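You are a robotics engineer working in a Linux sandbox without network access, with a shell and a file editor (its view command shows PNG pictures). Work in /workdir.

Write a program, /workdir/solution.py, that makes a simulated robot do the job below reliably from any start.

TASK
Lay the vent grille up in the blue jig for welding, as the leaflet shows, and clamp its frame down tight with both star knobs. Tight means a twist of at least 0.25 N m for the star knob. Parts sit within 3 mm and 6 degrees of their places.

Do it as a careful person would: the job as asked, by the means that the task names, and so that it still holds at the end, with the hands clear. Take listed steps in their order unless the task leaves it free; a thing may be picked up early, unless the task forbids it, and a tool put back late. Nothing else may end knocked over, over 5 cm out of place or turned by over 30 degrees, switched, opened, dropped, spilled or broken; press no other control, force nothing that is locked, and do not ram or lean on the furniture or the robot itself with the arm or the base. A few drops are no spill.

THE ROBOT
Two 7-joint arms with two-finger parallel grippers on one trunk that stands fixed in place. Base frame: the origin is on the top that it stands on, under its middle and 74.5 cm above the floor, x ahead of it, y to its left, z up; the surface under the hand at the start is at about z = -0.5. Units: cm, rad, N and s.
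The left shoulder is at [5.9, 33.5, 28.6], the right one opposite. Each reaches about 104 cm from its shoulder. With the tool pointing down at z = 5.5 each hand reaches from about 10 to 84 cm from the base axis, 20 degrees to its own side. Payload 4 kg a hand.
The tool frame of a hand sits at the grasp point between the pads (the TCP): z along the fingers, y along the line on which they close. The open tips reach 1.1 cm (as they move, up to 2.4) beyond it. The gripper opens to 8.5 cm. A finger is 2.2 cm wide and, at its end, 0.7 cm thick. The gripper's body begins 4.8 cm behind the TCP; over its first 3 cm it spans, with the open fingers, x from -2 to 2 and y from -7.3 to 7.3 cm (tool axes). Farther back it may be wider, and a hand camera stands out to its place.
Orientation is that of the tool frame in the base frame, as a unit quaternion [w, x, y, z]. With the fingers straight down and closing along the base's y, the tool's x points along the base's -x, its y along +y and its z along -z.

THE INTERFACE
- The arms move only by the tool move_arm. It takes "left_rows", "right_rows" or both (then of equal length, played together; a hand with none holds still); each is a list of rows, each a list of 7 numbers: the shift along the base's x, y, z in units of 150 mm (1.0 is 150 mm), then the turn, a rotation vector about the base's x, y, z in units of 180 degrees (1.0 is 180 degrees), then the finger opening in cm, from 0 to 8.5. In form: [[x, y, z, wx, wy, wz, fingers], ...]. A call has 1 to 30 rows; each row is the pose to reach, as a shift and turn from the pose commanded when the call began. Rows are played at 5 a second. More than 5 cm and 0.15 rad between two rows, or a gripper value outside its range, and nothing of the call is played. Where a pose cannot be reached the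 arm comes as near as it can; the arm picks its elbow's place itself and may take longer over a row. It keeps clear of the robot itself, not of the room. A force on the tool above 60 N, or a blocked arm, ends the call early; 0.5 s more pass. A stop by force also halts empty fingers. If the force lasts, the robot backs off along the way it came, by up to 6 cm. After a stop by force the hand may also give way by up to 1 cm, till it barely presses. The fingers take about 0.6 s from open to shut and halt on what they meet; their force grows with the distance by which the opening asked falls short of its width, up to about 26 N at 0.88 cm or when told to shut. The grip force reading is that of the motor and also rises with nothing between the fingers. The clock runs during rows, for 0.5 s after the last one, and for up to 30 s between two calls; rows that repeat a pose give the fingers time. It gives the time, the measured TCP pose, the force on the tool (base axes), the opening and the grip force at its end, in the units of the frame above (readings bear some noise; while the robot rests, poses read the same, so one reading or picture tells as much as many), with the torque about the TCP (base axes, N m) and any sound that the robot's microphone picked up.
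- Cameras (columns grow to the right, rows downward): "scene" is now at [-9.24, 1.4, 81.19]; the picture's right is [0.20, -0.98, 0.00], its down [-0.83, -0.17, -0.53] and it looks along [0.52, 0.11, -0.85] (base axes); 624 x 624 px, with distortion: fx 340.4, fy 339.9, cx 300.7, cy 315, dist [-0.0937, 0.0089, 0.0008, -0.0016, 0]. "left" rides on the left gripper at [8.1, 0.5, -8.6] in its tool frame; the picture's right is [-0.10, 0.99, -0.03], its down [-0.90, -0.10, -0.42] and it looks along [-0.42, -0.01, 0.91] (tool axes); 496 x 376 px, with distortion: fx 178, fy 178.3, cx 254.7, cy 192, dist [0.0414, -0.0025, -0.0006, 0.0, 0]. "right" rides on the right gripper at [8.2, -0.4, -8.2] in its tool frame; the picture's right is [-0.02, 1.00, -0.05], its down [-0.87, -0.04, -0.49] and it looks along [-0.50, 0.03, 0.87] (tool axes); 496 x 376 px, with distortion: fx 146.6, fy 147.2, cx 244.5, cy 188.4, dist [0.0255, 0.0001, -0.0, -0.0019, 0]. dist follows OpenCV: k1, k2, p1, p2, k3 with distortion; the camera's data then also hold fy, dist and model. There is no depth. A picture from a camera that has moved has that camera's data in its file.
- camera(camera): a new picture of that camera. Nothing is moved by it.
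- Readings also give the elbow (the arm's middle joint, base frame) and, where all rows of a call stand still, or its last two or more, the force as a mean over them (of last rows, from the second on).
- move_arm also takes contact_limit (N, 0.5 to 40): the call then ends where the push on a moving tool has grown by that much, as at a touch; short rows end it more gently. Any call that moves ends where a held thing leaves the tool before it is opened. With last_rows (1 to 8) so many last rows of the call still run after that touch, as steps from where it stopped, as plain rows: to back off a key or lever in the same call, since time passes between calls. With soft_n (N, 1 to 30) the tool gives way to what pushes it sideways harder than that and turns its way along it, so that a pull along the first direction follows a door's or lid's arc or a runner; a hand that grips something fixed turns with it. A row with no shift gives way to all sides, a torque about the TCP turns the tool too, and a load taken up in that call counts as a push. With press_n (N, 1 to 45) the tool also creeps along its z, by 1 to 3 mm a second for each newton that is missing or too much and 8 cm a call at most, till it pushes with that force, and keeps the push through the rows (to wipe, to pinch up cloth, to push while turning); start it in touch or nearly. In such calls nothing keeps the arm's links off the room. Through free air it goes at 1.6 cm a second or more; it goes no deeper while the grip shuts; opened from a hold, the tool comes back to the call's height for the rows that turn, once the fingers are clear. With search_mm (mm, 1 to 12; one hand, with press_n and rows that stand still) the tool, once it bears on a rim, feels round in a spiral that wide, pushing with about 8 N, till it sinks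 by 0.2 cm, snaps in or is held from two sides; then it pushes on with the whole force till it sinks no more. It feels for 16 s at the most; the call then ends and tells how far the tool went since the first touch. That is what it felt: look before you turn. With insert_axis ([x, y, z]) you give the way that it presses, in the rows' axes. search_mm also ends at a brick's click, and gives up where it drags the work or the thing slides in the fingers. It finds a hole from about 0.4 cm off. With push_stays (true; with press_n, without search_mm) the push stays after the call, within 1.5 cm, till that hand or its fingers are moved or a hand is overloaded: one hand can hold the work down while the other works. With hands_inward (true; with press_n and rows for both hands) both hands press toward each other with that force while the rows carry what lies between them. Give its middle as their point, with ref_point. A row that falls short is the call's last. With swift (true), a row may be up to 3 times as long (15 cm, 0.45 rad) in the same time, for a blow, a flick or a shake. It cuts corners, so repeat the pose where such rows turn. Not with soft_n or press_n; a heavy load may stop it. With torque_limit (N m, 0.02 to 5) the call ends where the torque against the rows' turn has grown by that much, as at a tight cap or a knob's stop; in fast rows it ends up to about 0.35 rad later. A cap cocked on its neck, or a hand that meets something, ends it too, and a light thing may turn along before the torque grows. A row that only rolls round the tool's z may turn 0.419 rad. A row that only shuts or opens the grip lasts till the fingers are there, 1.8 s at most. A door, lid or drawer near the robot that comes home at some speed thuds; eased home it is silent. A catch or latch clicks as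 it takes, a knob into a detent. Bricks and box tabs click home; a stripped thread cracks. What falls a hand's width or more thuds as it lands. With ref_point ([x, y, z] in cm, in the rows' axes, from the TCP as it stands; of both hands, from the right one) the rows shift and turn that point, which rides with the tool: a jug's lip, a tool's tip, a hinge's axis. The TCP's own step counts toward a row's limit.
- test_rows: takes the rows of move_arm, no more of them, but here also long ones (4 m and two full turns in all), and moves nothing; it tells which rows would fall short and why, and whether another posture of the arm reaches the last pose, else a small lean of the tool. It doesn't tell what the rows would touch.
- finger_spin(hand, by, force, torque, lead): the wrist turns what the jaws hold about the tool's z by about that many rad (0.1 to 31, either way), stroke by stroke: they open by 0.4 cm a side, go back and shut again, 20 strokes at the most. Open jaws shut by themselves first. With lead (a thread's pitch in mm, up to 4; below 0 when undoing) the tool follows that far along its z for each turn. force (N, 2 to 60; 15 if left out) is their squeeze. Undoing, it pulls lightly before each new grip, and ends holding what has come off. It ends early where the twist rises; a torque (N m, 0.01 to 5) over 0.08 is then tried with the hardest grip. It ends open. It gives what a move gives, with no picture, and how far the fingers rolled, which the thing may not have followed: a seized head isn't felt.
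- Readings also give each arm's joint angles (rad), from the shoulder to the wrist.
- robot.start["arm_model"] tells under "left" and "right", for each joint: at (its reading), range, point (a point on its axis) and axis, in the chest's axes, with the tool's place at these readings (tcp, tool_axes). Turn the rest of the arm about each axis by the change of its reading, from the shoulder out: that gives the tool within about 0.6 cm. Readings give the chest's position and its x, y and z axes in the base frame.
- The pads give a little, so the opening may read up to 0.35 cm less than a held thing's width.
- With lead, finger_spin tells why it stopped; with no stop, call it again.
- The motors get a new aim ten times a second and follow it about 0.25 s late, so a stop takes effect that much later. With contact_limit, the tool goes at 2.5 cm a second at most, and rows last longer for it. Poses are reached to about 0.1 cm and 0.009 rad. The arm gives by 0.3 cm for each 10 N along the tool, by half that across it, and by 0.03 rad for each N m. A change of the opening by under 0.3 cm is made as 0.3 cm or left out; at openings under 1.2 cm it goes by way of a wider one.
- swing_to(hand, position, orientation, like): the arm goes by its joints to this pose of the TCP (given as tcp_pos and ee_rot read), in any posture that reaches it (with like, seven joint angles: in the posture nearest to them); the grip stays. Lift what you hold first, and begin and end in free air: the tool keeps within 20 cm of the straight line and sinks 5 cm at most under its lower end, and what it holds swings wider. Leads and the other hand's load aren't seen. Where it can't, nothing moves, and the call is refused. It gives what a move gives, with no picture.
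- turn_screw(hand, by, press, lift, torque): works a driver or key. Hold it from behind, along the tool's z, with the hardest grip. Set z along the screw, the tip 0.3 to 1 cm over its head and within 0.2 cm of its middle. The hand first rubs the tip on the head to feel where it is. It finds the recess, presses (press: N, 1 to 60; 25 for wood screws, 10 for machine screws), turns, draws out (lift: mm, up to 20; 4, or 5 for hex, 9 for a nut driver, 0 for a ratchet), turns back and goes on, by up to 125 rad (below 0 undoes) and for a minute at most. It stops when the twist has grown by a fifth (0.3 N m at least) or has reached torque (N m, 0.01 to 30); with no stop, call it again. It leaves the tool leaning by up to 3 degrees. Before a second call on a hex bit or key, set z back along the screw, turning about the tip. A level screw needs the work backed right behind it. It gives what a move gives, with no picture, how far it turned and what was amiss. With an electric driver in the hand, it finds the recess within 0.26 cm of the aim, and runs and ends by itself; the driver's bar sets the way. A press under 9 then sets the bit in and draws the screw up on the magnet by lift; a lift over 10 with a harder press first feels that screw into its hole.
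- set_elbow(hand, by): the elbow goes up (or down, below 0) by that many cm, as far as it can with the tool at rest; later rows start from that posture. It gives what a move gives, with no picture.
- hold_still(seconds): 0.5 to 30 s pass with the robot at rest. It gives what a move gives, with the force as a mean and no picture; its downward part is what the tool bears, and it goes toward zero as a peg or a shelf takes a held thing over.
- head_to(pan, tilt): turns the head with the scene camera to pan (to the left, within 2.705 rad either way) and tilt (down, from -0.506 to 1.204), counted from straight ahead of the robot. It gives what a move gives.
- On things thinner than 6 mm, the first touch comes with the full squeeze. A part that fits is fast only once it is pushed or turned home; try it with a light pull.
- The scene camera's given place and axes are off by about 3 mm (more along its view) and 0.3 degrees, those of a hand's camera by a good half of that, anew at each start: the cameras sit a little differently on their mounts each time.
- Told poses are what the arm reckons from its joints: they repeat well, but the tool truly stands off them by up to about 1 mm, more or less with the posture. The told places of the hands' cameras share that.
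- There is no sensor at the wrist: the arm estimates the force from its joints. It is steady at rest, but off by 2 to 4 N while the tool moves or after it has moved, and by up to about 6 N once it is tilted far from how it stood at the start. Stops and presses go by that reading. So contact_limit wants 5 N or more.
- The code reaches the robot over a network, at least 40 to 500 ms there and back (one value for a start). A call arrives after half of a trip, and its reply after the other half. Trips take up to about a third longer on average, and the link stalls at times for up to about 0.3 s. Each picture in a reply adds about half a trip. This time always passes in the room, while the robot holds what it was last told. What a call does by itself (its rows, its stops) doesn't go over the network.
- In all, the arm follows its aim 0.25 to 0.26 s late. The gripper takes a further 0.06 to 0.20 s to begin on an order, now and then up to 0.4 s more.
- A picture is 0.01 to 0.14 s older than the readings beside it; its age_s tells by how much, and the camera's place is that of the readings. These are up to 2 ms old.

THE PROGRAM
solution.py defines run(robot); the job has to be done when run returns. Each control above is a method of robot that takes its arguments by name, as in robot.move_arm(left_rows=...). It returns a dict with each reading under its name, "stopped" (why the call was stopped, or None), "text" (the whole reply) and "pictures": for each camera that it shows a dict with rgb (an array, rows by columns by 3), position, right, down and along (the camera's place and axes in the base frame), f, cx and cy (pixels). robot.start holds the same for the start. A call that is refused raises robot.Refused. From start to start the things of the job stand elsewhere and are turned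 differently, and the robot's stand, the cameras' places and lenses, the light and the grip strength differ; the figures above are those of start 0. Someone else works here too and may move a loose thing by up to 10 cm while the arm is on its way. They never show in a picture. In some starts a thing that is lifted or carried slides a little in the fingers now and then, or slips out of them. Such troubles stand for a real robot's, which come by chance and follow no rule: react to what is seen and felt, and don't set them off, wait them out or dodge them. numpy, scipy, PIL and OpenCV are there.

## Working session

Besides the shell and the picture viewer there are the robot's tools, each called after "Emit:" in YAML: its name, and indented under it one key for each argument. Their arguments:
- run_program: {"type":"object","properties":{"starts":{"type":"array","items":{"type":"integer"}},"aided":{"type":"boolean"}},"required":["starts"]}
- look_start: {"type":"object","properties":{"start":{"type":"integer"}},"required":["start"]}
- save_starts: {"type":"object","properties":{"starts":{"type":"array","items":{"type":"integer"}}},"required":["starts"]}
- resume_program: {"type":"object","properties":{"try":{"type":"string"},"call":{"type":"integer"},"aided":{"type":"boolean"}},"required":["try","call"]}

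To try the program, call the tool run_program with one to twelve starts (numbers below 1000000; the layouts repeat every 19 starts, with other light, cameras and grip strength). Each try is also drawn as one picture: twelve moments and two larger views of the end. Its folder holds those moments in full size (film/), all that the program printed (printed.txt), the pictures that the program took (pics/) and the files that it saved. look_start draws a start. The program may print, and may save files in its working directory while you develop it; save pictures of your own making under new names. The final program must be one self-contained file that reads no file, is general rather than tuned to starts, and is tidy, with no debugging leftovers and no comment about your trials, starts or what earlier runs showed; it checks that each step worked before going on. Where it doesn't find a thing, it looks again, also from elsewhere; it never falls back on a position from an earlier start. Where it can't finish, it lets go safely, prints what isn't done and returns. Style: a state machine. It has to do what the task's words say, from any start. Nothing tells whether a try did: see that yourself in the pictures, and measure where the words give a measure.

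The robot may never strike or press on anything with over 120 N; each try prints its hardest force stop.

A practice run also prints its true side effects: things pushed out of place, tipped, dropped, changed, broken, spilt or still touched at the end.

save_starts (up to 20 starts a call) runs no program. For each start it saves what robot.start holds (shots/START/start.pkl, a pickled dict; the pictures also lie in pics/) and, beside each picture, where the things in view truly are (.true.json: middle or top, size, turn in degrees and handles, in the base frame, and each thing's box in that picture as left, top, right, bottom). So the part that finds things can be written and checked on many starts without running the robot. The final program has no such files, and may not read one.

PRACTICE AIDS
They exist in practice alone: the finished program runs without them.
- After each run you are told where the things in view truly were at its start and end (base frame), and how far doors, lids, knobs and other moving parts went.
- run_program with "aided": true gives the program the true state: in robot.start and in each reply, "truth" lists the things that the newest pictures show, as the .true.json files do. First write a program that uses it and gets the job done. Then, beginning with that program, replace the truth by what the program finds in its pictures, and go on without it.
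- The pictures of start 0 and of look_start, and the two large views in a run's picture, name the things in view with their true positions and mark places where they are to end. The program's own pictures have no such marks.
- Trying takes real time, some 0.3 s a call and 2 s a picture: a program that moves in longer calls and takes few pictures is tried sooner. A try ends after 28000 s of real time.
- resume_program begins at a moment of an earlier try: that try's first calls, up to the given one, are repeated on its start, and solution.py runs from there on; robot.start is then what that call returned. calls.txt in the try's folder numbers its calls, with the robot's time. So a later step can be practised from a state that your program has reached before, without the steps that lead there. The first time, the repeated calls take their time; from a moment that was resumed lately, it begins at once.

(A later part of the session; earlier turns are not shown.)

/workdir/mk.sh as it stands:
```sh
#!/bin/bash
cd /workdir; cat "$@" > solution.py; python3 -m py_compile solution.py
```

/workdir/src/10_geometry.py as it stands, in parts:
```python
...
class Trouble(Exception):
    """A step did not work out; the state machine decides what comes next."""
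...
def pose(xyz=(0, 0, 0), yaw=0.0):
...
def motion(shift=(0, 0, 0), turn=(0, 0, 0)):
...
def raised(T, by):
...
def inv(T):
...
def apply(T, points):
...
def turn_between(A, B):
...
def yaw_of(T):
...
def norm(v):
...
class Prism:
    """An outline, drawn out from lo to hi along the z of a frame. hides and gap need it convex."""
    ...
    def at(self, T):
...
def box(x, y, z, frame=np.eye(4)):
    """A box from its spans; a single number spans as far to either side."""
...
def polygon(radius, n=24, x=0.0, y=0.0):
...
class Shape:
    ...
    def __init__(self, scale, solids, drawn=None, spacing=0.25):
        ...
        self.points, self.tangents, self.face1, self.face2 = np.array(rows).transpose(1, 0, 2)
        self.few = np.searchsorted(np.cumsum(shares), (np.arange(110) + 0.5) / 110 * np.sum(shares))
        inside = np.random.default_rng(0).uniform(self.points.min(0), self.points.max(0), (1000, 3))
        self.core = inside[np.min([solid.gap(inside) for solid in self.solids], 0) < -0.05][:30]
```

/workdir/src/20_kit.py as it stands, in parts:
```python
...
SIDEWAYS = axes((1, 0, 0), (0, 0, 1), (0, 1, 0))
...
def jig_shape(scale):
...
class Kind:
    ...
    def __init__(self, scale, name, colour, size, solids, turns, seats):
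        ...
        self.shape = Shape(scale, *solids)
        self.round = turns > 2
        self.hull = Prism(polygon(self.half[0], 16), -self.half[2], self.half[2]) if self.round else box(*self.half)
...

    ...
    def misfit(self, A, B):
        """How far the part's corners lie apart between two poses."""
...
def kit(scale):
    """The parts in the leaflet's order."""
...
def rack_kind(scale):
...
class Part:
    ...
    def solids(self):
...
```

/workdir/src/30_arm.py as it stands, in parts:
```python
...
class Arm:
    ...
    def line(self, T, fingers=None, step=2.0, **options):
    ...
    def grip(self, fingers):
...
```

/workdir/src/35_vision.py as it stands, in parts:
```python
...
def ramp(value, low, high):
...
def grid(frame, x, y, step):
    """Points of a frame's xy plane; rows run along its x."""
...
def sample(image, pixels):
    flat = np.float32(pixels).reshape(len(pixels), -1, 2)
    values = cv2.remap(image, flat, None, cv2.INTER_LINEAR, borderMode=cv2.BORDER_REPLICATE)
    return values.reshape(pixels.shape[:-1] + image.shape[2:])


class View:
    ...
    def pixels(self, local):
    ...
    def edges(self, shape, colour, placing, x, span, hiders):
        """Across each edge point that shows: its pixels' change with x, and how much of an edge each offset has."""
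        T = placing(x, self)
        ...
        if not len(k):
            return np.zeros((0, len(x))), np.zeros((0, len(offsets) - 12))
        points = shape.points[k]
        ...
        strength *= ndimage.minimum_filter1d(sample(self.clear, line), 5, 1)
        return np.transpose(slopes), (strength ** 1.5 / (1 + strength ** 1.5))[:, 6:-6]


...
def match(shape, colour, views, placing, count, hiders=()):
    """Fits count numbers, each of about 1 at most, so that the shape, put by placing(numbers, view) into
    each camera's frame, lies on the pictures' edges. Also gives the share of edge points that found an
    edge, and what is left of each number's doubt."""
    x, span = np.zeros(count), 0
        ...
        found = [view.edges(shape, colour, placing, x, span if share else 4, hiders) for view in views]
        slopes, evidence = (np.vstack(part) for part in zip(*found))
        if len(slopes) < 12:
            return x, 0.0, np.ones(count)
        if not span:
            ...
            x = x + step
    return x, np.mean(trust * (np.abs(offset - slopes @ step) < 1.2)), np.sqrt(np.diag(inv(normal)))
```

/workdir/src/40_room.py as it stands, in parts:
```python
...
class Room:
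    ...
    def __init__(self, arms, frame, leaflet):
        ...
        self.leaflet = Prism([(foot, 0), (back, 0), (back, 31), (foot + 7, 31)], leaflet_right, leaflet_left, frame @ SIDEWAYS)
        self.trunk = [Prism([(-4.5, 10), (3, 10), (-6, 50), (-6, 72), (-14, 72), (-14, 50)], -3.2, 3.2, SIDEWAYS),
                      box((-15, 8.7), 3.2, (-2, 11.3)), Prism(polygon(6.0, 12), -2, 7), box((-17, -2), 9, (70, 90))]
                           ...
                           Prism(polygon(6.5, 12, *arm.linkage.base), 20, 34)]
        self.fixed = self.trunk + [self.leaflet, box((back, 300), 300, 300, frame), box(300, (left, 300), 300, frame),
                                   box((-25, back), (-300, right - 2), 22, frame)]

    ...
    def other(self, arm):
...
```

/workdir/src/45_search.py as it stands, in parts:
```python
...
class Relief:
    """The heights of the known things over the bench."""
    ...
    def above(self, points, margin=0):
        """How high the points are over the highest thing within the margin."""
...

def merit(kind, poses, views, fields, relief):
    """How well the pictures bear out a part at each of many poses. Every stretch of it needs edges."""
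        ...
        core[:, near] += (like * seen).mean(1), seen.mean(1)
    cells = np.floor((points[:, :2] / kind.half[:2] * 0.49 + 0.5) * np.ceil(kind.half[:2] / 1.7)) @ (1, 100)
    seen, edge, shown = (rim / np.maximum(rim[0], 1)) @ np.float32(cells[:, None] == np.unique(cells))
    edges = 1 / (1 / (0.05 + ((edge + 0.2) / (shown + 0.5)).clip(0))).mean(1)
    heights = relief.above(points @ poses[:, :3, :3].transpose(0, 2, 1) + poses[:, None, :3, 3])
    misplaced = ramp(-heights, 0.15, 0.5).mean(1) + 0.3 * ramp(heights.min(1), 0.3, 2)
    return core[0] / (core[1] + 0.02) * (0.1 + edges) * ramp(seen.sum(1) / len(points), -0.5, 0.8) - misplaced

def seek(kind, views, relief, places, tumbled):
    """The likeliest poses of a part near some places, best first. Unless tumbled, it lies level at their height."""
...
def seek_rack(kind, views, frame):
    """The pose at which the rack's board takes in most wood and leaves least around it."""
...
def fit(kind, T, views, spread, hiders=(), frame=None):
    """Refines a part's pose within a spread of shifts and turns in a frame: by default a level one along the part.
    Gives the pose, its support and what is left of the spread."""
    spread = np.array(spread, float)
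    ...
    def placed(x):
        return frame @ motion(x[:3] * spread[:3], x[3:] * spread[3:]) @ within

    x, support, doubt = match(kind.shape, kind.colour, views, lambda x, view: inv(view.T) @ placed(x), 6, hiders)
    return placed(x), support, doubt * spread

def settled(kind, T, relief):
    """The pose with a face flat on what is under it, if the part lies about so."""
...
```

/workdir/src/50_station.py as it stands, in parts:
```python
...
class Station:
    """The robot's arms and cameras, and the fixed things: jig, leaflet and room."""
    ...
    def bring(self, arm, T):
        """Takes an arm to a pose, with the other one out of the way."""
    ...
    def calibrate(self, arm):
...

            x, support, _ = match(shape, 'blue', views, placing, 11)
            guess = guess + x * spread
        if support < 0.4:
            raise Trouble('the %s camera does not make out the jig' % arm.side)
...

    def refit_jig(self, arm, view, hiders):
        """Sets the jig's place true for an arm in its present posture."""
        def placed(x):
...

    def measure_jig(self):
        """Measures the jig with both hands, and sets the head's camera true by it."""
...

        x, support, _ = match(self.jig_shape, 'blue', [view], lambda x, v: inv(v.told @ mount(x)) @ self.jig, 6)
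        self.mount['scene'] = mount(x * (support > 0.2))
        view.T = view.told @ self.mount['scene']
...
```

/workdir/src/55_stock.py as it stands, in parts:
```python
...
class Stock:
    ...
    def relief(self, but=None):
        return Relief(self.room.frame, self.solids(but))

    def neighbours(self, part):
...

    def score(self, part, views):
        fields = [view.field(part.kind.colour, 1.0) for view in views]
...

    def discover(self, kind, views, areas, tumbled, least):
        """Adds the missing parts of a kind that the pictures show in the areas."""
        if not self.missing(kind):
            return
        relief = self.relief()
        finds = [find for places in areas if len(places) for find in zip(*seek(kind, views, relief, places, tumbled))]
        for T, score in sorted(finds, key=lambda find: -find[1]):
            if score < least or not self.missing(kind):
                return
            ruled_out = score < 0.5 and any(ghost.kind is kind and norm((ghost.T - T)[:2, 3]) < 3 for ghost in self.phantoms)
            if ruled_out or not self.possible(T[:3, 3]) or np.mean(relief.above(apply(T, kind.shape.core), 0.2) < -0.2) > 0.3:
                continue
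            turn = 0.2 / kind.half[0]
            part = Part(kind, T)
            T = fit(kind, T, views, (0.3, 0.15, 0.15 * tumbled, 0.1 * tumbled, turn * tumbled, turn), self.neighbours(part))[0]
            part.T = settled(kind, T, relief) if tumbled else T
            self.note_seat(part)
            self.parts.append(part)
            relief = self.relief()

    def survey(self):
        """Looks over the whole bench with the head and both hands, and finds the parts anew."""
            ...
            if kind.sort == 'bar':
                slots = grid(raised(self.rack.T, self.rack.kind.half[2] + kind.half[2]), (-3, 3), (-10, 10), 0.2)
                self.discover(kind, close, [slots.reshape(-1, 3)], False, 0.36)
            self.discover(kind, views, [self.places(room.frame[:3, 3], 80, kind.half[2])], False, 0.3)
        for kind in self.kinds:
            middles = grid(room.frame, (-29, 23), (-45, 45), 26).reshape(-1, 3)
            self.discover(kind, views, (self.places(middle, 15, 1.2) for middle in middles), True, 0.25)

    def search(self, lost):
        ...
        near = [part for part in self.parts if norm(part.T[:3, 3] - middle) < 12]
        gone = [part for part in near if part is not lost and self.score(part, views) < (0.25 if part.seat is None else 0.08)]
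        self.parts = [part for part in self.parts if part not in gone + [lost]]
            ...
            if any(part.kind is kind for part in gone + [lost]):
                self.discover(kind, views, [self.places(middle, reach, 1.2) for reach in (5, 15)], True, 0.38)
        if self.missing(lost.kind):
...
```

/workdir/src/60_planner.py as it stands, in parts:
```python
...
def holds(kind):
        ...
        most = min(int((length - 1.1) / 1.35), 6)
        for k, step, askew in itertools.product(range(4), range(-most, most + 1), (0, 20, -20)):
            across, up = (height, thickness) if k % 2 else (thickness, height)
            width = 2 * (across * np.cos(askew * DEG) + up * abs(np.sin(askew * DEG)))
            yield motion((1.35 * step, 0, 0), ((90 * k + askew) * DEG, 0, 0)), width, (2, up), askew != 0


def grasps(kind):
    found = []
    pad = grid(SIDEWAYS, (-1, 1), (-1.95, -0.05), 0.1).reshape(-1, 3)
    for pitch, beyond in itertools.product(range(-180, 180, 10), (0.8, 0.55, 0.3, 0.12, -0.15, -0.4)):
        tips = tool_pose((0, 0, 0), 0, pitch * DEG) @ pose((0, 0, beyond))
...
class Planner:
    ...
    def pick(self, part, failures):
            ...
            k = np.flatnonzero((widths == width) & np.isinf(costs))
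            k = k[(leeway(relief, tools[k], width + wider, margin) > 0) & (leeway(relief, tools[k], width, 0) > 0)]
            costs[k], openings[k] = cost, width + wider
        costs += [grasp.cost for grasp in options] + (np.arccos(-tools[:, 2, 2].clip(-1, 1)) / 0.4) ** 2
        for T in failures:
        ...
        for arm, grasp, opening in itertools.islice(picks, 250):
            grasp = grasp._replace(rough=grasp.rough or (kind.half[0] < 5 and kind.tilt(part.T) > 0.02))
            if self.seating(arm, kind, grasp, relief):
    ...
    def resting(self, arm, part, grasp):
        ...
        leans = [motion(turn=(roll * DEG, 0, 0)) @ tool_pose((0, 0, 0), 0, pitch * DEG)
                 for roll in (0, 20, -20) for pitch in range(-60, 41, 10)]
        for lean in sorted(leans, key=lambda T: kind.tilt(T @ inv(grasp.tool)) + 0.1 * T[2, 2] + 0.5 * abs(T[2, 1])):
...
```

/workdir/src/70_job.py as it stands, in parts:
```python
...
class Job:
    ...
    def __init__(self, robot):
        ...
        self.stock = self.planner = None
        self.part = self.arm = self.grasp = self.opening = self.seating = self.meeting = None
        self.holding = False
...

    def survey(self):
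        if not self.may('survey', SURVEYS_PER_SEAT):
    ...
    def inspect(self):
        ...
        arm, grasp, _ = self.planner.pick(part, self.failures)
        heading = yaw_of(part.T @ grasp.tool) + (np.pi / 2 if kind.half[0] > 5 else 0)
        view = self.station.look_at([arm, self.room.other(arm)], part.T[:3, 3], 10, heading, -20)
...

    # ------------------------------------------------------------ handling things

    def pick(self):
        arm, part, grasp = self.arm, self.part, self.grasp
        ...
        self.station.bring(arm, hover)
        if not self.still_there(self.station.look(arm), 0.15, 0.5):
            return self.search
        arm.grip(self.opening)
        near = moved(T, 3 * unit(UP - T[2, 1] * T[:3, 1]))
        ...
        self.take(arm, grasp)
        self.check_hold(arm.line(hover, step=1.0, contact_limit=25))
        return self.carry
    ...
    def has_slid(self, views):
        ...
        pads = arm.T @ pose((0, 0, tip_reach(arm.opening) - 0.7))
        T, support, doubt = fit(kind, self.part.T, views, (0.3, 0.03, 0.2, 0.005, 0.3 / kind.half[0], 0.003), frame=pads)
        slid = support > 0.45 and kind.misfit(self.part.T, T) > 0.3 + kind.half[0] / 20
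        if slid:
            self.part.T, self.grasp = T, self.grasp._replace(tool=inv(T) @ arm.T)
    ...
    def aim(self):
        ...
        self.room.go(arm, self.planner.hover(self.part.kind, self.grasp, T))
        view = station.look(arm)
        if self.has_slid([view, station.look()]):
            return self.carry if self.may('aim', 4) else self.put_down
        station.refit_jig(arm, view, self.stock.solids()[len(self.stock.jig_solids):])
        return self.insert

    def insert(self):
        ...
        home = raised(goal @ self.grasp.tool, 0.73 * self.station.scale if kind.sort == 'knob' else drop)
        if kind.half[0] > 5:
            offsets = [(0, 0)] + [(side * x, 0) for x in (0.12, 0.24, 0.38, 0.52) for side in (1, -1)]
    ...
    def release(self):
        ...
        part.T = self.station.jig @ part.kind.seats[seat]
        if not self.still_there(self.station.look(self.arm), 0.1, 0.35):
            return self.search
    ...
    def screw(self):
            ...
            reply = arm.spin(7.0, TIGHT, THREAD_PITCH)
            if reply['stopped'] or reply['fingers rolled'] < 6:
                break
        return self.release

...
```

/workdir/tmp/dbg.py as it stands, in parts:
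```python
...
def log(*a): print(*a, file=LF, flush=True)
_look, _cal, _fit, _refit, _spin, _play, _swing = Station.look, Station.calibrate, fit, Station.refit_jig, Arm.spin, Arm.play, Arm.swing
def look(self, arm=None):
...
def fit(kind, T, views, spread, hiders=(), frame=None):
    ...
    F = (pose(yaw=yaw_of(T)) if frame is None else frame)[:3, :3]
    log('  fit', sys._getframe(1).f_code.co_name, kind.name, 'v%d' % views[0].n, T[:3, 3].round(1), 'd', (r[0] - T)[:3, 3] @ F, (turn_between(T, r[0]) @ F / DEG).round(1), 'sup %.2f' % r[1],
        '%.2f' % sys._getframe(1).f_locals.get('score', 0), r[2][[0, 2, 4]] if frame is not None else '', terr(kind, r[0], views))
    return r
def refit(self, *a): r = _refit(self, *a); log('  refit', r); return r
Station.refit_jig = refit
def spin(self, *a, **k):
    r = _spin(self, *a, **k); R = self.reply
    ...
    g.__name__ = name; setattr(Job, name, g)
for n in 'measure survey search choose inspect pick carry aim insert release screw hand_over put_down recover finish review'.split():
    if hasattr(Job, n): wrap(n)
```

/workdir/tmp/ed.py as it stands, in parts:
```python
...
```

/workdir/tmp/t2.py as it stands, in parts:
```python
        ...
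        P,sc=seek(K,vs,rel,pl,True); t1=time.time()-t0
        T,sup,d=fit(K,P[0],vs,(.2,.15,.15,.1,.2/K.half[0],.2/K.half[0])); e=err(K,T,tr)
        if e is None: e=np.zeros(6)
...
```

View /workdir/tmp/o.png

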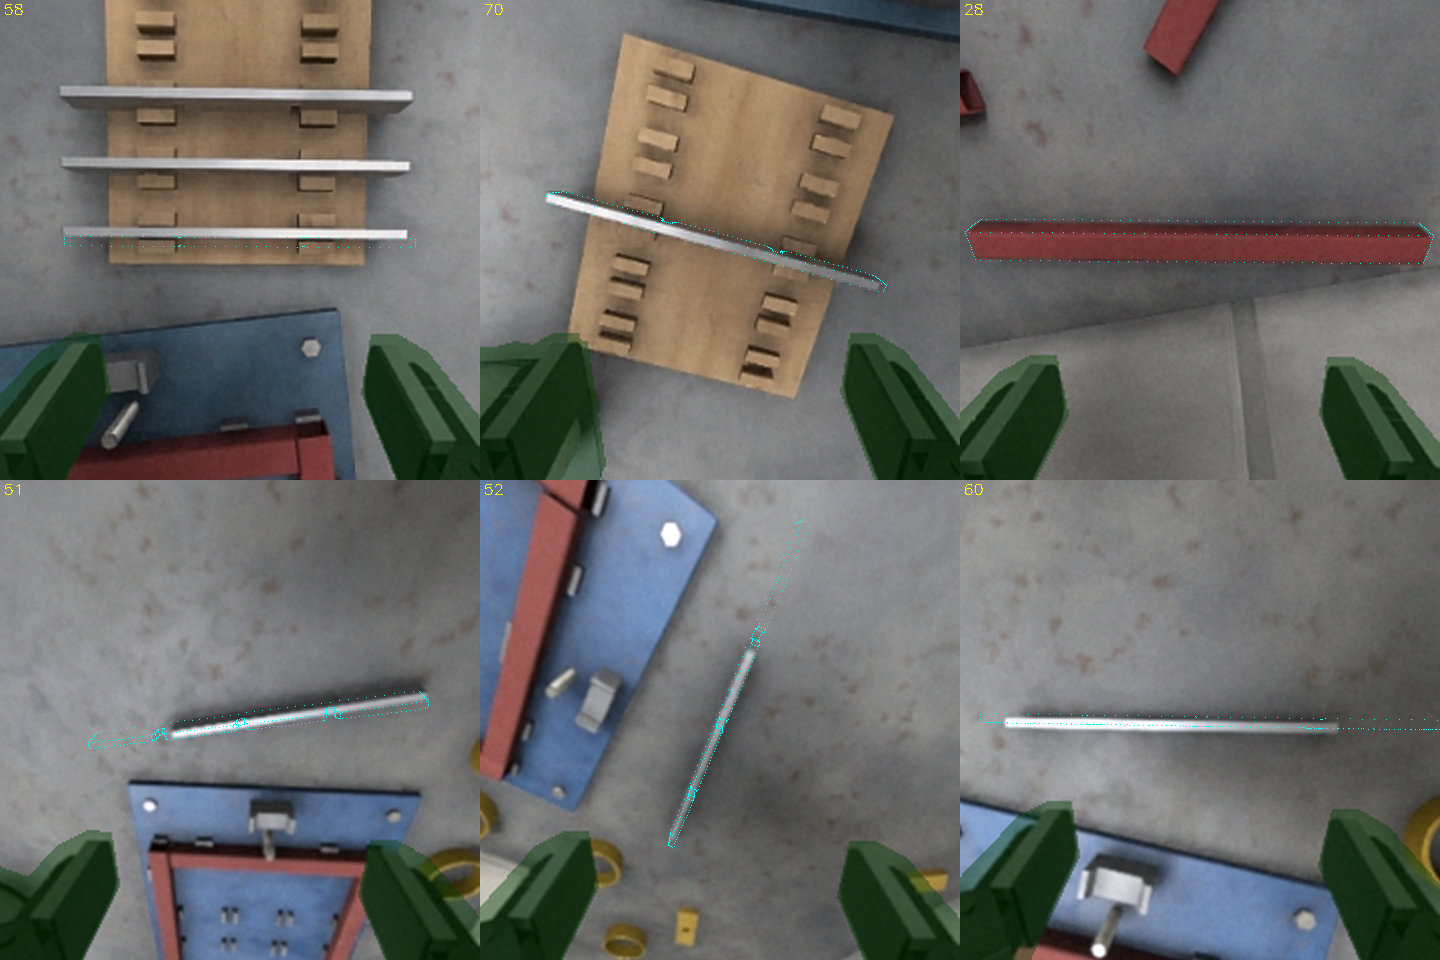

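```bash
cd /workdir/tmp; python3 - <<'E'
from ed import sub
sub('10','''        self.few = np.searchsorted(np.cumsum(shares), (np.arange(110) + 0.5) / 110 * np.sum(shares))
        inside = np.random.default_rng(0).uniform(self.points.min(0), self.points.max(0), (1000, 3))
''','''        self.few = np.searchsorted(np.cumsum(shares), (np.arange(130) + 0.5) / 130 * np.sum(shares))
        low, size = self.points.min(0), np.ptp(self.points, axis=0)
        cells = np.floor((self.points - low) / size * 0.999 * np.ceil(size / 2.0 - 0.5)) @ (1, 100, 0)
        self.stretches = np.float32(cells[:, None] == np.unique(cells[self.few]))
        inside = np.random.default_rng(0).uniform(low, low + size, (1000, 3))
''')
sub('35','''    flat = np.float32(pixels).reshape(len(pixels), -1, 2)
    values = cv2.remap(image, flat, None, cv2.INTER_LINEAR, borderMode=cv2.BORDER_REPLICATE)
    return values.reshape(pixels.shape[:-1] + image.shape[2:])
''','''    count = pixels.size // 2
    sheet = np.zeros((count // 128 + 1, 128, 2), np.float32)
    sheet.reshape(-1, 2)[:count] = pixels.reshape(-1, 2)
    values = cv2.remap(image, sheet, None, cv2.INTER_LINEAR, borderMode=cv2.BORDER_REPLICATE)
    return values.reshape(sheet.size // 2, -1)[:count].reshape(pixels.shape[:-1] + image.shape[2:])
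''','''        """Across each edge point that shows: its pixels' change with x, and how much of an edge each offset has."""''',
'''        """The edge points that show; across each, its pixel's change with x and how much of an edge each offset has."""''',
'return np.zeros((0, len(x))), np','return k, np.zeros((0, len(x))), np','return np.transpose(slopes), (','return k, np.transpose(slopes), (',
'slopes, evidence = (np.vstack(part) for part in zip(*found))','shown, slopes, evidence = (np.concatenate(part) for part in zip(*found))',
'''    each camera's frame, lies on the pictures' edges. Also gives the share of edge points that found an
    edge, and what is left of each number's doubt."""''','''    each camera's frame, lies on the pictures' edges. Also gives the edge points that show, and how well
    each has found an edge."""''',
'return x, 0.0, np.ones(count)','return x, np.zeros(1, int), np.zeros(1)',
'return x, np.mean(trust * (np.abs(offset - slopes @ step) < 1.2)), np.sqrt(np.diag(inv(normal)))','return x, shown, trust * (np.abs(offset - slopes @ step) < 1.2)')
sub('45',('    cells = np.floor','    heights = relief'),'''    seen, edge, shown = (rim / np.maximum(rim[0], 1)) @ shape.stretches[shape.few]
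    edges = weakest((edge + 0.08) / (shown + 0.5))
''','''* (0.1 + edges) * ramp(seen.sum(1) / len(points), -0.5, 0.8) - misplaced''','''* (0.05 + edges) * ramp(seen.sum(1) / len(points), -0.5, 0.8) - misplaced''',
'''def merit(''','''def weakest(shares):
    """A mean that the lowest values pull down."""
    return 1 / (1 / (0.04 + shares.clip(0))).mean(-1)


def merit(''',
'''    Gives the pose, its support and what is left of the spread."""''','''    Gives the pose, and how well the edges support it. The part may look a little longer or shorter than it is."""''',
'''@ motion(x[:3] * spread[:3], x[3:] * spread[3:]) @ within
''','''@ motion(x[:3] * spread[:3], x[3:6] * spread[3:]) @ within

    def placing(x, view):
        longer = 0.1 * (x[6] - 0.7) / kind.half[0] if kind.long else 0
        return inv(view.T) @ placed(x) @ np.diag([1 + longer, 1, 1, 1])
''',('    x, support, doubt = match(kind','def settled'),'''    x, shown, found = match(kind.shape, kind.colour, views, placing, 7, hiders)
    stretches = kind.shape.stretches[shown]
    return placed(x), weakest((found @ stretches + found.mean()) / (stretches.sum(0) + 1))


''')
sub('20','self.round = turns > 2','self.round, self.long = turns > 2, size[0] > 10')
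sub('50',"x, support, _ = match(shape, 'blue'","x, _, found = match(shape, 'blue'",'if support < 0.4','if found.mean() < 0.4',
"x, support, _ = match(self.jig_shape","x, _, found = match(self.jig_shape",'(support > 0.2)','(found.mean() > 0.2)',('    def refit_jig','    def measure_jig'),'')
sub('55','''        return Relief(self.room.frame, self.solids(but))''','''        return Relief(self.room.frame, self.solids(but) + self.room.feet)''',
'(0.3, 0.15, 0.15 * tumbled, 0.1 * tumbled, turn * tumbled, turn)','(0.3, 0.08, 0.1 * tumbled, 0.1 * tumbled, turn * tumbled, turn)','turn = 0.2 / kind','turn = 0.12 / kind')
sub('40',('        self.trunk = [','        self.fixed ='),'''        self.feet = [box((-15, 8.7), 3.2, (-2, 11.3)), Prism(polygon(6.0, 12), -2, 7)]
        self.trunk = [Prism([(-4.5, 10), (3, 10), (-6, 50), (-6, 72), (-14, 72), (-14, 50)], -3.2, 3.2, SIDEWAYS),
                      box((-17, -2), 9, (70, 90))]
        for arm in arms:
            self.feet += [Prism(polygon(5.2, 12, *arm.linkage.base), -2, 20), box(5, 5, (-2, 1.5), pose((*arm.linkage.base, 0)))]
            self.trunk.append(Prism(polygon(6.5, 12, *arm.linkage.base), 20, 34))
        self.trunk += self.feet
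''')
E
cat > t.py <<'E'
# rack test: true scores and best false
from off import *
sets=[(f'009_start{s}',12,(13,14,15)) for s in (0,4,9,12,14,16)]+[(f'010_start{s}',12,(19,20,21)) for s in (1,14,3,8)]
for run,n0,ns in sets[int(sys.argv[1])::2]:
    v=lv(run,n0); S=v.d['scale']; J=v.d['jig']; F=raised(J,-S); solids=[x.at(J) for x in jig_shape(S).solids]
    hv=[lv(run,n) for n in ns]; R=rack_kind(S); RT=seek_rack(R,hv,F); solids+=Part(R,RT).solids(); rel=Relief(F,solids); out=[]
    for K in kit(S)[2:4]:
        P,sc=seek(K,hv,rel,grid(raised(RT,1.6*S),(-3,3),(-10,10),.2).reshape(-1,3),False); done=[]
        for T,c in zip(P,sc):
            y=(inv(RT)@T)[1,3]
            if any(abs(y-d)<1 for d in done): continue
            done.append(y); T,sup=fit(K,T,hv,(.3,.08,0,0,0,.12/K.half[0]),solids[-21:]); e=err(K,T,v.truth)
            out.append(f'{K.name[0]} {c:.2f}/{sup:.2f}'+(' X' if norm(e[:2])>.45 else f' e{norm(e[:2]):.2f}'))
    print(run,' | '.join(out))
E
sed -i 's/T,sup,d=fit/T,sup=fit/; s/print(s,n,name,f.*$/print(s,n,name,f"{sc[0]:.2f}\/{sup:.2f}",e if bad else "",end="\\n" if bad else "; ")/' t2.py
export OMP_NUM_THREADS=1 OPENBLAS_NUM_THREADS=1; (python3 t.py 0; python3 t2.py 0,4,9) > a.txt & python3 t.py 1;python3 t2.py 12,14,16; wait; echo; cat a.txt
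```

```text
009_start4 l 0.47/0.81 e0.06 | l 0.43/0.92 e0.06 | l 0.26/0.25 X | l 0.23/0.47 X | l 0.23/0.40 X | s 0.62/0.96 e0.07 | s 0.48/0.59 X | s 0.46/0.69 e0.15 | s 0.42/0.81 X | s 0.38/0.85 e0.12
009_start12 l 0.48/0.82 e0.03 | l 0.41/0.91 e0.06 | l 0.28/0.47 X | l 0.26/0.31 X | l 0.24/0.41 X | s 0.60/0.94 e0.04 | s 0.52/0.64 X | s 0.51/0.65 e0.06 | s 0.44/0.87 X | s 0.43/0.77 e0.11
009_start16 l 0.49/0.83 e0.09 | l 0.48/0.91 e0.05 | l 0.29/0.43 X | l 0.23/0.32 X | s 0.59/0.92 e0.04 | s 0.50/0.73 e0.10 | s 0.49/0.61 X | s 0.45/0.85 X | s 0.44/0.87 e0.06
010_start14 l 0.43/0.88 e0.13 | l 0.33/0.94 e0.11 | l 0.25/0.28 X | l 0.25/0.30 X | l 0.20/0.41 X | l 0.18/0.23 X | l 0.18/0.20 X | s 0.59/0.93 e0.11 | s 0.50/0.68 e0.09 | s 0.48/0.73 e0.15 | s 0.40/0.71 X
010_start8 l 0.50/0.83 e0.02 | l 0.45/0.82 X | l 0.42/0.87 e0.10 | l 0.38/0.66 X | l 0.26/0.60 X | s 0.67/0.79 X | s 0.60/0.73 e0.01 | s 0.50/0.65 X | s 0.47/0.66 e0.06
12 16 short bar 0.67/1.00 [-0.05 -0.02  0.38  0.17 85.57 90.  ]
12 19 short bar 0.56/0.92 [-0.06 -0.02  0.01 -0.2  71.53 57.  ]
12 22 short bar 0.68/0.90 ; 14 16 short bar 0.50/0.86 [ 0.01 -0.07 -0.33  0.46 75.28 61.  ]
14 19 short bar 0.55/0.91 ; 14 22 short bar 0.67/0.95 ; 14 25 long bar 0.69/0.88 ; 14 28 long bar 0.50/0.77 [ 16.58  -6.45   0.81  54.31 138.56   4.  ]
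14 31 knob 0.17/0.41 [ -3.77   5.51   0.86 -23.15  98.04   0.  ]
14 34 ring 0.63/0.79 ; 14 37 ring 0.61/0.78 ; 14 40 clamp 0.68/0.70 [ 0.11  0.04  0.06  0.03 11.93  0.  ]
14 43 long tube 0.39/0.71 ; 14 46 short tube 0.55/0.87 ; 16 16 short bar 0.57/0.90 ; 16 19 short bar 0.62/0.97 [-0.06 -0.04  0.22 -0.74 81.8  90.  ]
16 22 short bar 0.64/0.82 ; 16 25 long bar 0.46/0.86 ; 16 28 long bar 0.64/0.96 ; 16 31 knob 0.37/0.34 [ 13.22  13.19  -0.37  -9.65 124.63 158.  ]
16 34 ring 0.61/0.79 ; 16 37 ring 0.65/0.77 ; 16 40 clamp 0.63/0.73 ; 16 43 long tube 0.56/0.90 ; 16 46 short tube 0.55/0.89 ; 
009_start0 l 0.59/0.92 e0.09 | l 0.50/0.88 e0.08 | l 0.25/0.29 X | l 0.23/0.28 X | l 0.20/0.25 X | s 0.62/0.85 X | s 0.61/0.90 e0.03 | s 0.53/0.79 e0.13 | s 0.52/0.72 X
009_start9 l 0.49/0.83 e0.11 | l 0.42/0.81 e0.13 | l 0.25/0.29 X | l 0.21/0.21 X | l 0.20/0.23 X | s 0.55/0.89 e0.15 | s 0.55/0.71 X | s 0.49/0.70 e0.17 | s 0.43/0.69 X
009_start14 l 0.48/0.84 e0.03 | l 0.44/0.91 e0.10 | l 0.25/0.33 X | l 0.22/0.41 X | s 0.58/0.91 e0.02 | s 0.50/0.57 X | s 0.45/0.78 X | s 0.45/0.65 e0.07
010_start1 l 0.46/0.84 e0.07 | l 0.36/0.88 e0.07 | l 0.28/0.37 X | l 0.21/0.25 X | l 0.19/0.39 X | l 0.17/0.32 X | s 0.69/1.03 e0.04 | s 0.57/0.76 e0.03 | s 0.46/0.57 X | s 0.42/0.74 e0.01 | s 0.37/0.76 X
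010_start3 l 0.47/0.80 e0.05 | l 0.33/0.40 X | l 0.31/0.33 X | l 0.30/0.82 e0.09 | s 0.67/0.91 e0.04 | s 0.63/0.73 e0.08 | s 0.47/0.56 X | s 0.40/0.66 e0.06 | s 0.28/0.57 X
0 16 short bar 0.71/0.98 ; 0 19 short bar 0.69/0.98 ; 0 22 short bar 0.53/0.78 ; 0 25 long bar 0.46/0.80 ; 0 28 long bar 0.57/0.96 ; 0 31 knob 0.58/0.74 [ 11.36  15.95  -0.78 -19.02 132.78  90.  ]
0 34 ring 0.49/0.82 ; 0 37 ring 0.57/0.86 ; 0 40 clamp 0.42/0.77 ; 0 43 long tube 0.59/0.83 [  0.01   0.16  -0.24  -0.13  74.94 136.  ]
4 16 short bar 0.52/0.83 ; 4 19 short bar 0.60/0.90 ; 4 22 short bar 0.60/0.96 ; 4 25 long bar 0.58/0.89 ; 4 28 long bar 0.45/0.78 ; 4 31 ring 0.56/0.83 ; 4 34 ring 0.58/0.82 ; 4 37 long tube 0.51/0.88 ; 4 40 short tube 0.60/0.89 ; 9 16 short bar 0.71/0.96 ; 9 19 long bar 0.62/0.93 ; 9 22 long bar 0.51/0.89 ; 9 25 knob 0.26/0.56 [-0.03  1.16  0.21  0.76 91.83 56.  ]
9 28 knob 0.31/0.83 [ -0.13   0.07  -0.4   -0.32 161.34 161.  ]
9 31 ring 0.57/0.83 ; 9 34 ring 0.44/0.56 ; 9 37 clamp 0.62/0.82 ; 
```

```bash
cd /workdir/tmp; python3 - <<'E'
from ed import sub
sub('55',('    def discover(','    def survey('),'''    def discover(self, kind, views, areas, tumbled, least):
        """Adds the missing parts of a kind that the pictures show in the areas."""
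        if not self.missing(kind):
            return
        relief, finds = self.relief(), []
        spread = np.array([0.3, 0.08, 0.1, 0.1, 0.12 / kind.half[0], 0.12 / kind.half[0]]) * (1, 1, tumbled, tumbled, tumbled, 1)
        for places in filter(len, areas):
            for T, score in zip(*seek(kind, views, relief, places, tumbled)):
                if (score > least and norm(places[:, :2] - T[:2, 3]).min() < 0.6
                        and all(kind.misfit(T, part.T) > 0.4 for _, part in finds)):
                    T, support = fit(kind, T, views, spread, self.neighbours(Part(kind, T)))
                    finds.append((score * support, Part(kind, settled(kind, T, relief) if tumbled else T)))
        for belief, part in sorted(finds, key=lambda find: -find[0]):
            doubted = any(ghost.kind is kind and norm((ghost.T - part.T)[:2, 3]) < 3 for ghost in self.phantoms)
            buried = np.mean(relief.above(apply(part.T, kind.shape.core), 0.2) < -0.2)
            if belief > (0.3 if doubted else least) and buried < 0.3 and self.missing(kind):
                self.note_seat(part)
                self.parts.append(part)
                relief = self.relief()

''','(-3, 3), (-10, 10), 0.2)','(-1, 1), (-10, 10), 0.2)','False, 0.36)','False, 0.17)','False, 0.3)','False, 0.2)','True, 0.25)','True, 0.1)','True, 0.38)','True, 0.17)',
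'(0.25 if part.seat is None else 0.08)','(0.2 if part.seat is None else 0.06)')
sub('60','''(0, 20, -20)):
            across''','''(0, 10, -10, 20, -20)):
            across''','''width, (2, up), askew != 0
''','''width, (2, up), askew != 0
        for k in () if kind.long else (1, -1):
            yield pose(yaw=k * np.pi / 2), 2 * length, (thickness, height), True
''','(0.8, 0.55, 0.3, 0.12, -0.15, -0.4)','(0.8, 0.55, 0.3, 0.12, -0.1, -0.4)','roll in (0, 20, -20)','roll in range(-20, 21, 10)',
'''            k = k[(leeway(relief, tools[k], width + wider, margin) > 0) & (leeway(relief, tools[k], width, 0) > 0)]
            costs[k], openings[k] = cost, width + wider
''','''            opening = min(width + wider, 8.5)
            k = k[(leeway(relief, tools[k], opening, margin) > 0) & (leeway(relief, tools[k], width, 0) > 0)]
            costs[k], openings[k] = cost, opening
''','(kind.half[0] < 5 and kind.tilt','(not kind.long and kind.tilt')
sub('70',('''        heading = yaw_of(part.T @ grasp.tool)''','''    # ------------------------------------------------------------ handling'''),'''        heading = yaw_of(part.T @ grasp.tool) + kind.long * np.pi / 2
        self.views = [self.station.look_at([arm, self.room.other(arm)], part.T[:3, 3], 10, heading, -20)]
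        T = self.stock.confirm(part, self.views, 0.3, 1.0)
        if T is None:
            return self.search
        part.T = T
        self.arm, self.grasp, self.opening = self.planner.pick(part, self.failures)
        return self.approach

''',('''    def pick(self):''','''        arm.grip(self.opening)'''),'''    def approach(self):
        """Brings the hand over the part, and looks again."""
        arm, part = self.arm, self.part
        self.failures.append(part.T @ self.grasp.tool)
        self.station.bring(arm, self.planner.hover(part.kind, self.grasp, part.T @ self.grasp.tool))
        view = self.station.look(arm)
        if self.stock.confirm(part, [view], 0.15, 0.6) is None:
            return self.search
        T = self.stock.confirm(part, self.views + [view], 0.08, 0.5)
        part.T = part.T if T is None else T
        return self.pick

    def pick(self):
        arm, part, grasp = self.arm, self.part, self.grasp
        T = part.T @ grasp.tool
''','if not self.still_there(self.station.look(arm), 0.15, 0.5):','if self.stock.confirm(part, [self.station.look(arm)], 0.15, 0.6) is None:',
'arm.line(hover, step=1.0','arm.line(self.planner.hover(part.kind, grasp, T), step=1.0',
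'if not self.still_there(self.station.look(self.arm), 0.1, 0.35):','if self.stock.confirm(part, [self.station.look(self.arm)], 0.1, 0.4) is None:',
('        T, support, doubt = fit(kind, self.part.T','        if slid:'),'''        T, support = fit(kind, self.part.T, views, (0.3, 0.03, 0.2, 0.005, 0.3 / kind.half[0], 0.003), frame=pads)
        change = inv(pads) @ T @ inv(self.part.T) @ pads
        slid = support > 0.45 and np.any(np.abs(change[[0, 2, 0], [3, 3, 2]]) > (0.22, 0.4, 0.045 if kind.long else 0.11))
''','''        view = station.look(arm)
        if self.has_slid([view, station.look()]):''','''        if self.has_slid([station.look(arm), station.look()]):''',
('        station.refit_jig','        return self.insert'),'','if kind.half[0] > 5:','if kind.long:',
'self.part = self.arm =','self.part = self.views = self.arm =',
"if reply['stopped'] or reply['fingers rolled'] < 6:\n                break\n        return self.release","if 'torque asked for' in (reply['stopped'] or ''):\n                return self.release\n            if reply['stopped']:\n                break\n        raise Trouble('the knob does not get tight')")
sub('55','''    def score(''','''    def confirm(self, part, views, spread, most):
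        """The part's pose as the pictures show it, or None if that is not within most of where it should be."""
        T, support = fit(part.kind, part.T, views, (spread, spread, 0, 0, 0, spread / part.kind.half[0]), self.neighbours(part))
        return T if support > 0.35 and part.kind.misfit(part.T, T) < most else None

    def score(''')
sub('tmp/dbg.py','_fit, _refit, ','_fit, ','fit, Station.refit_jig, ','fit, ',('def refit(','def spin('),'',"r[2][[0, 2, 4]] if frame is not None else '', ",'','inspect pick','inspect approach pick',
"    log('  fit', sys._getframe(1).f_code.co_name,","    who = sys._getframe(1).f_code.co_name\n    log('  fit', sys._getframe(2).f_code.co_name if who == 'confirm' else who,")
E
cd .. && ./mk.sh src/* tmp/dbg.py; cd tmp; export OMP_NUM_THREADS=1 OPENBLAS_NUM_THREADS=1; timeout 550 python3 p.py "4,0" > a.txt 2>&1 & timeout 550 python3 p.py "9,12"; wait; cat a.txt; grep spin ../runs/010_start14/log.txt | cut -c1-200 | tail -7
```

```text
9 11s long tube:L/10(0s) long tube:L/20(1s) long bar:R/10(0s) short bar:L/10+0.5!>L(1s) ring:L>R(2s) clamp:L/10!>R/10(1s)
12 11s ring:L/10(0s) knob:L/40>R(1s) knob:L/40>R(1s)
4 11s long tube:L/10(0s) long tube:L/20(0s) clamp:L/10!>R(1s) clamp:L/30(0s) knob:L~(0s)
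{'long tube': 26024, 'short tube': 22832, 'long bar': 22732, 'short bar': 19584, 'ring': 6480, 'clamp': 6240, 'knob': 2160}
0 11s long tube:L/10(0s) short tube:L/10(0s) short tube:L/14!>L/10(2s)
  spin [43.31 30.48  7.97] [-0.27  0.56 -0.45  2.05  0.39  0.62  0.96] [ 2.4 -2.1 -0.6] [0.45, 0.25, -0.12] ['fingers rolled: 4.712', 'strokes: 4', 'stopped: the twist at the wrist rose to the torque 
  spin [34.22 -4.    8.63] [ 0.88  0.54  0.12  1.96 -0.1   0.65 -0.63] [0.  0.5 1.2] [0.15, -0.12, 0.06] ['fingers rolled: 6.999', 'strokes: 4']
  spin [34.18 -3.96  8.49] [ 1.05  0.56  0.35  1.96 -0.27  0.68 -1.19] [0.1 1.6 0.6] [-0.04, -0.04, 0.06] ['fingers rolled: 6.999', 'strokes: 4']
  spin [34.22 -4.    8.35] [ 1.16  0.58  0.51  1.97 -0.41  0.7  -1.77] [0.1 0.4 1.9] [0.1, -0.04, 0.13] ['fingers rolled: 6.999', 'strokes: 4']
  spin [34.23 -3.96  8.3 ] [ 1.29  0.63  0.7   1.97 -0.56  0.76 -2.35] [-0.2  0.2  1.3] [0.07, -0.01, -0.04] ['fingers rolled: 6.999', 'strokes: 4']
  spin [34.24 -3.96  8.2 ] [ 1.4   0.69  0.88  1.97 -0.7   0.83 -2.94] [ 1.5 -0.5  2.2] [0.17, 0.08, 0.07] ['fingers rolled: 6.999', 'strokes: 3']
  spin [34.24 -4.01  8.14] [ 0.93  0.55  0.18  1.96 -0.14  0.65 -1.02] [1.4 0.4 1.1] [0.1, 0.08, 0.08] ['fingers rolled: 4.433', 'strokes: 4', 'stopped: the twist at the wrist rose to the torque asked
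```

```bash
cd /workdir; cat > tmp/probe.py <<'E'
_screw = Job.screw
def screw(self):
    r = _screw(self); a = self.arm; a.grip(0); T = a.aim; o = []
    for k in (0, .04, .08, .12):
        a.play([T @ pose(yaw=k)] * 3); o.append((round(float(turn_between(T, a.T)[2]), 3), a.reply[a.side + '_torque'][2]))
        if abs(o[-1][1] - o[0][1]) > .45: break
    log('  probe', o); a.grip(4.4)
    return r
Job.screw = screw
E
./mk.sh src/* tmp/dbg.py tmp/probe.py
```

```text
(no output)
```

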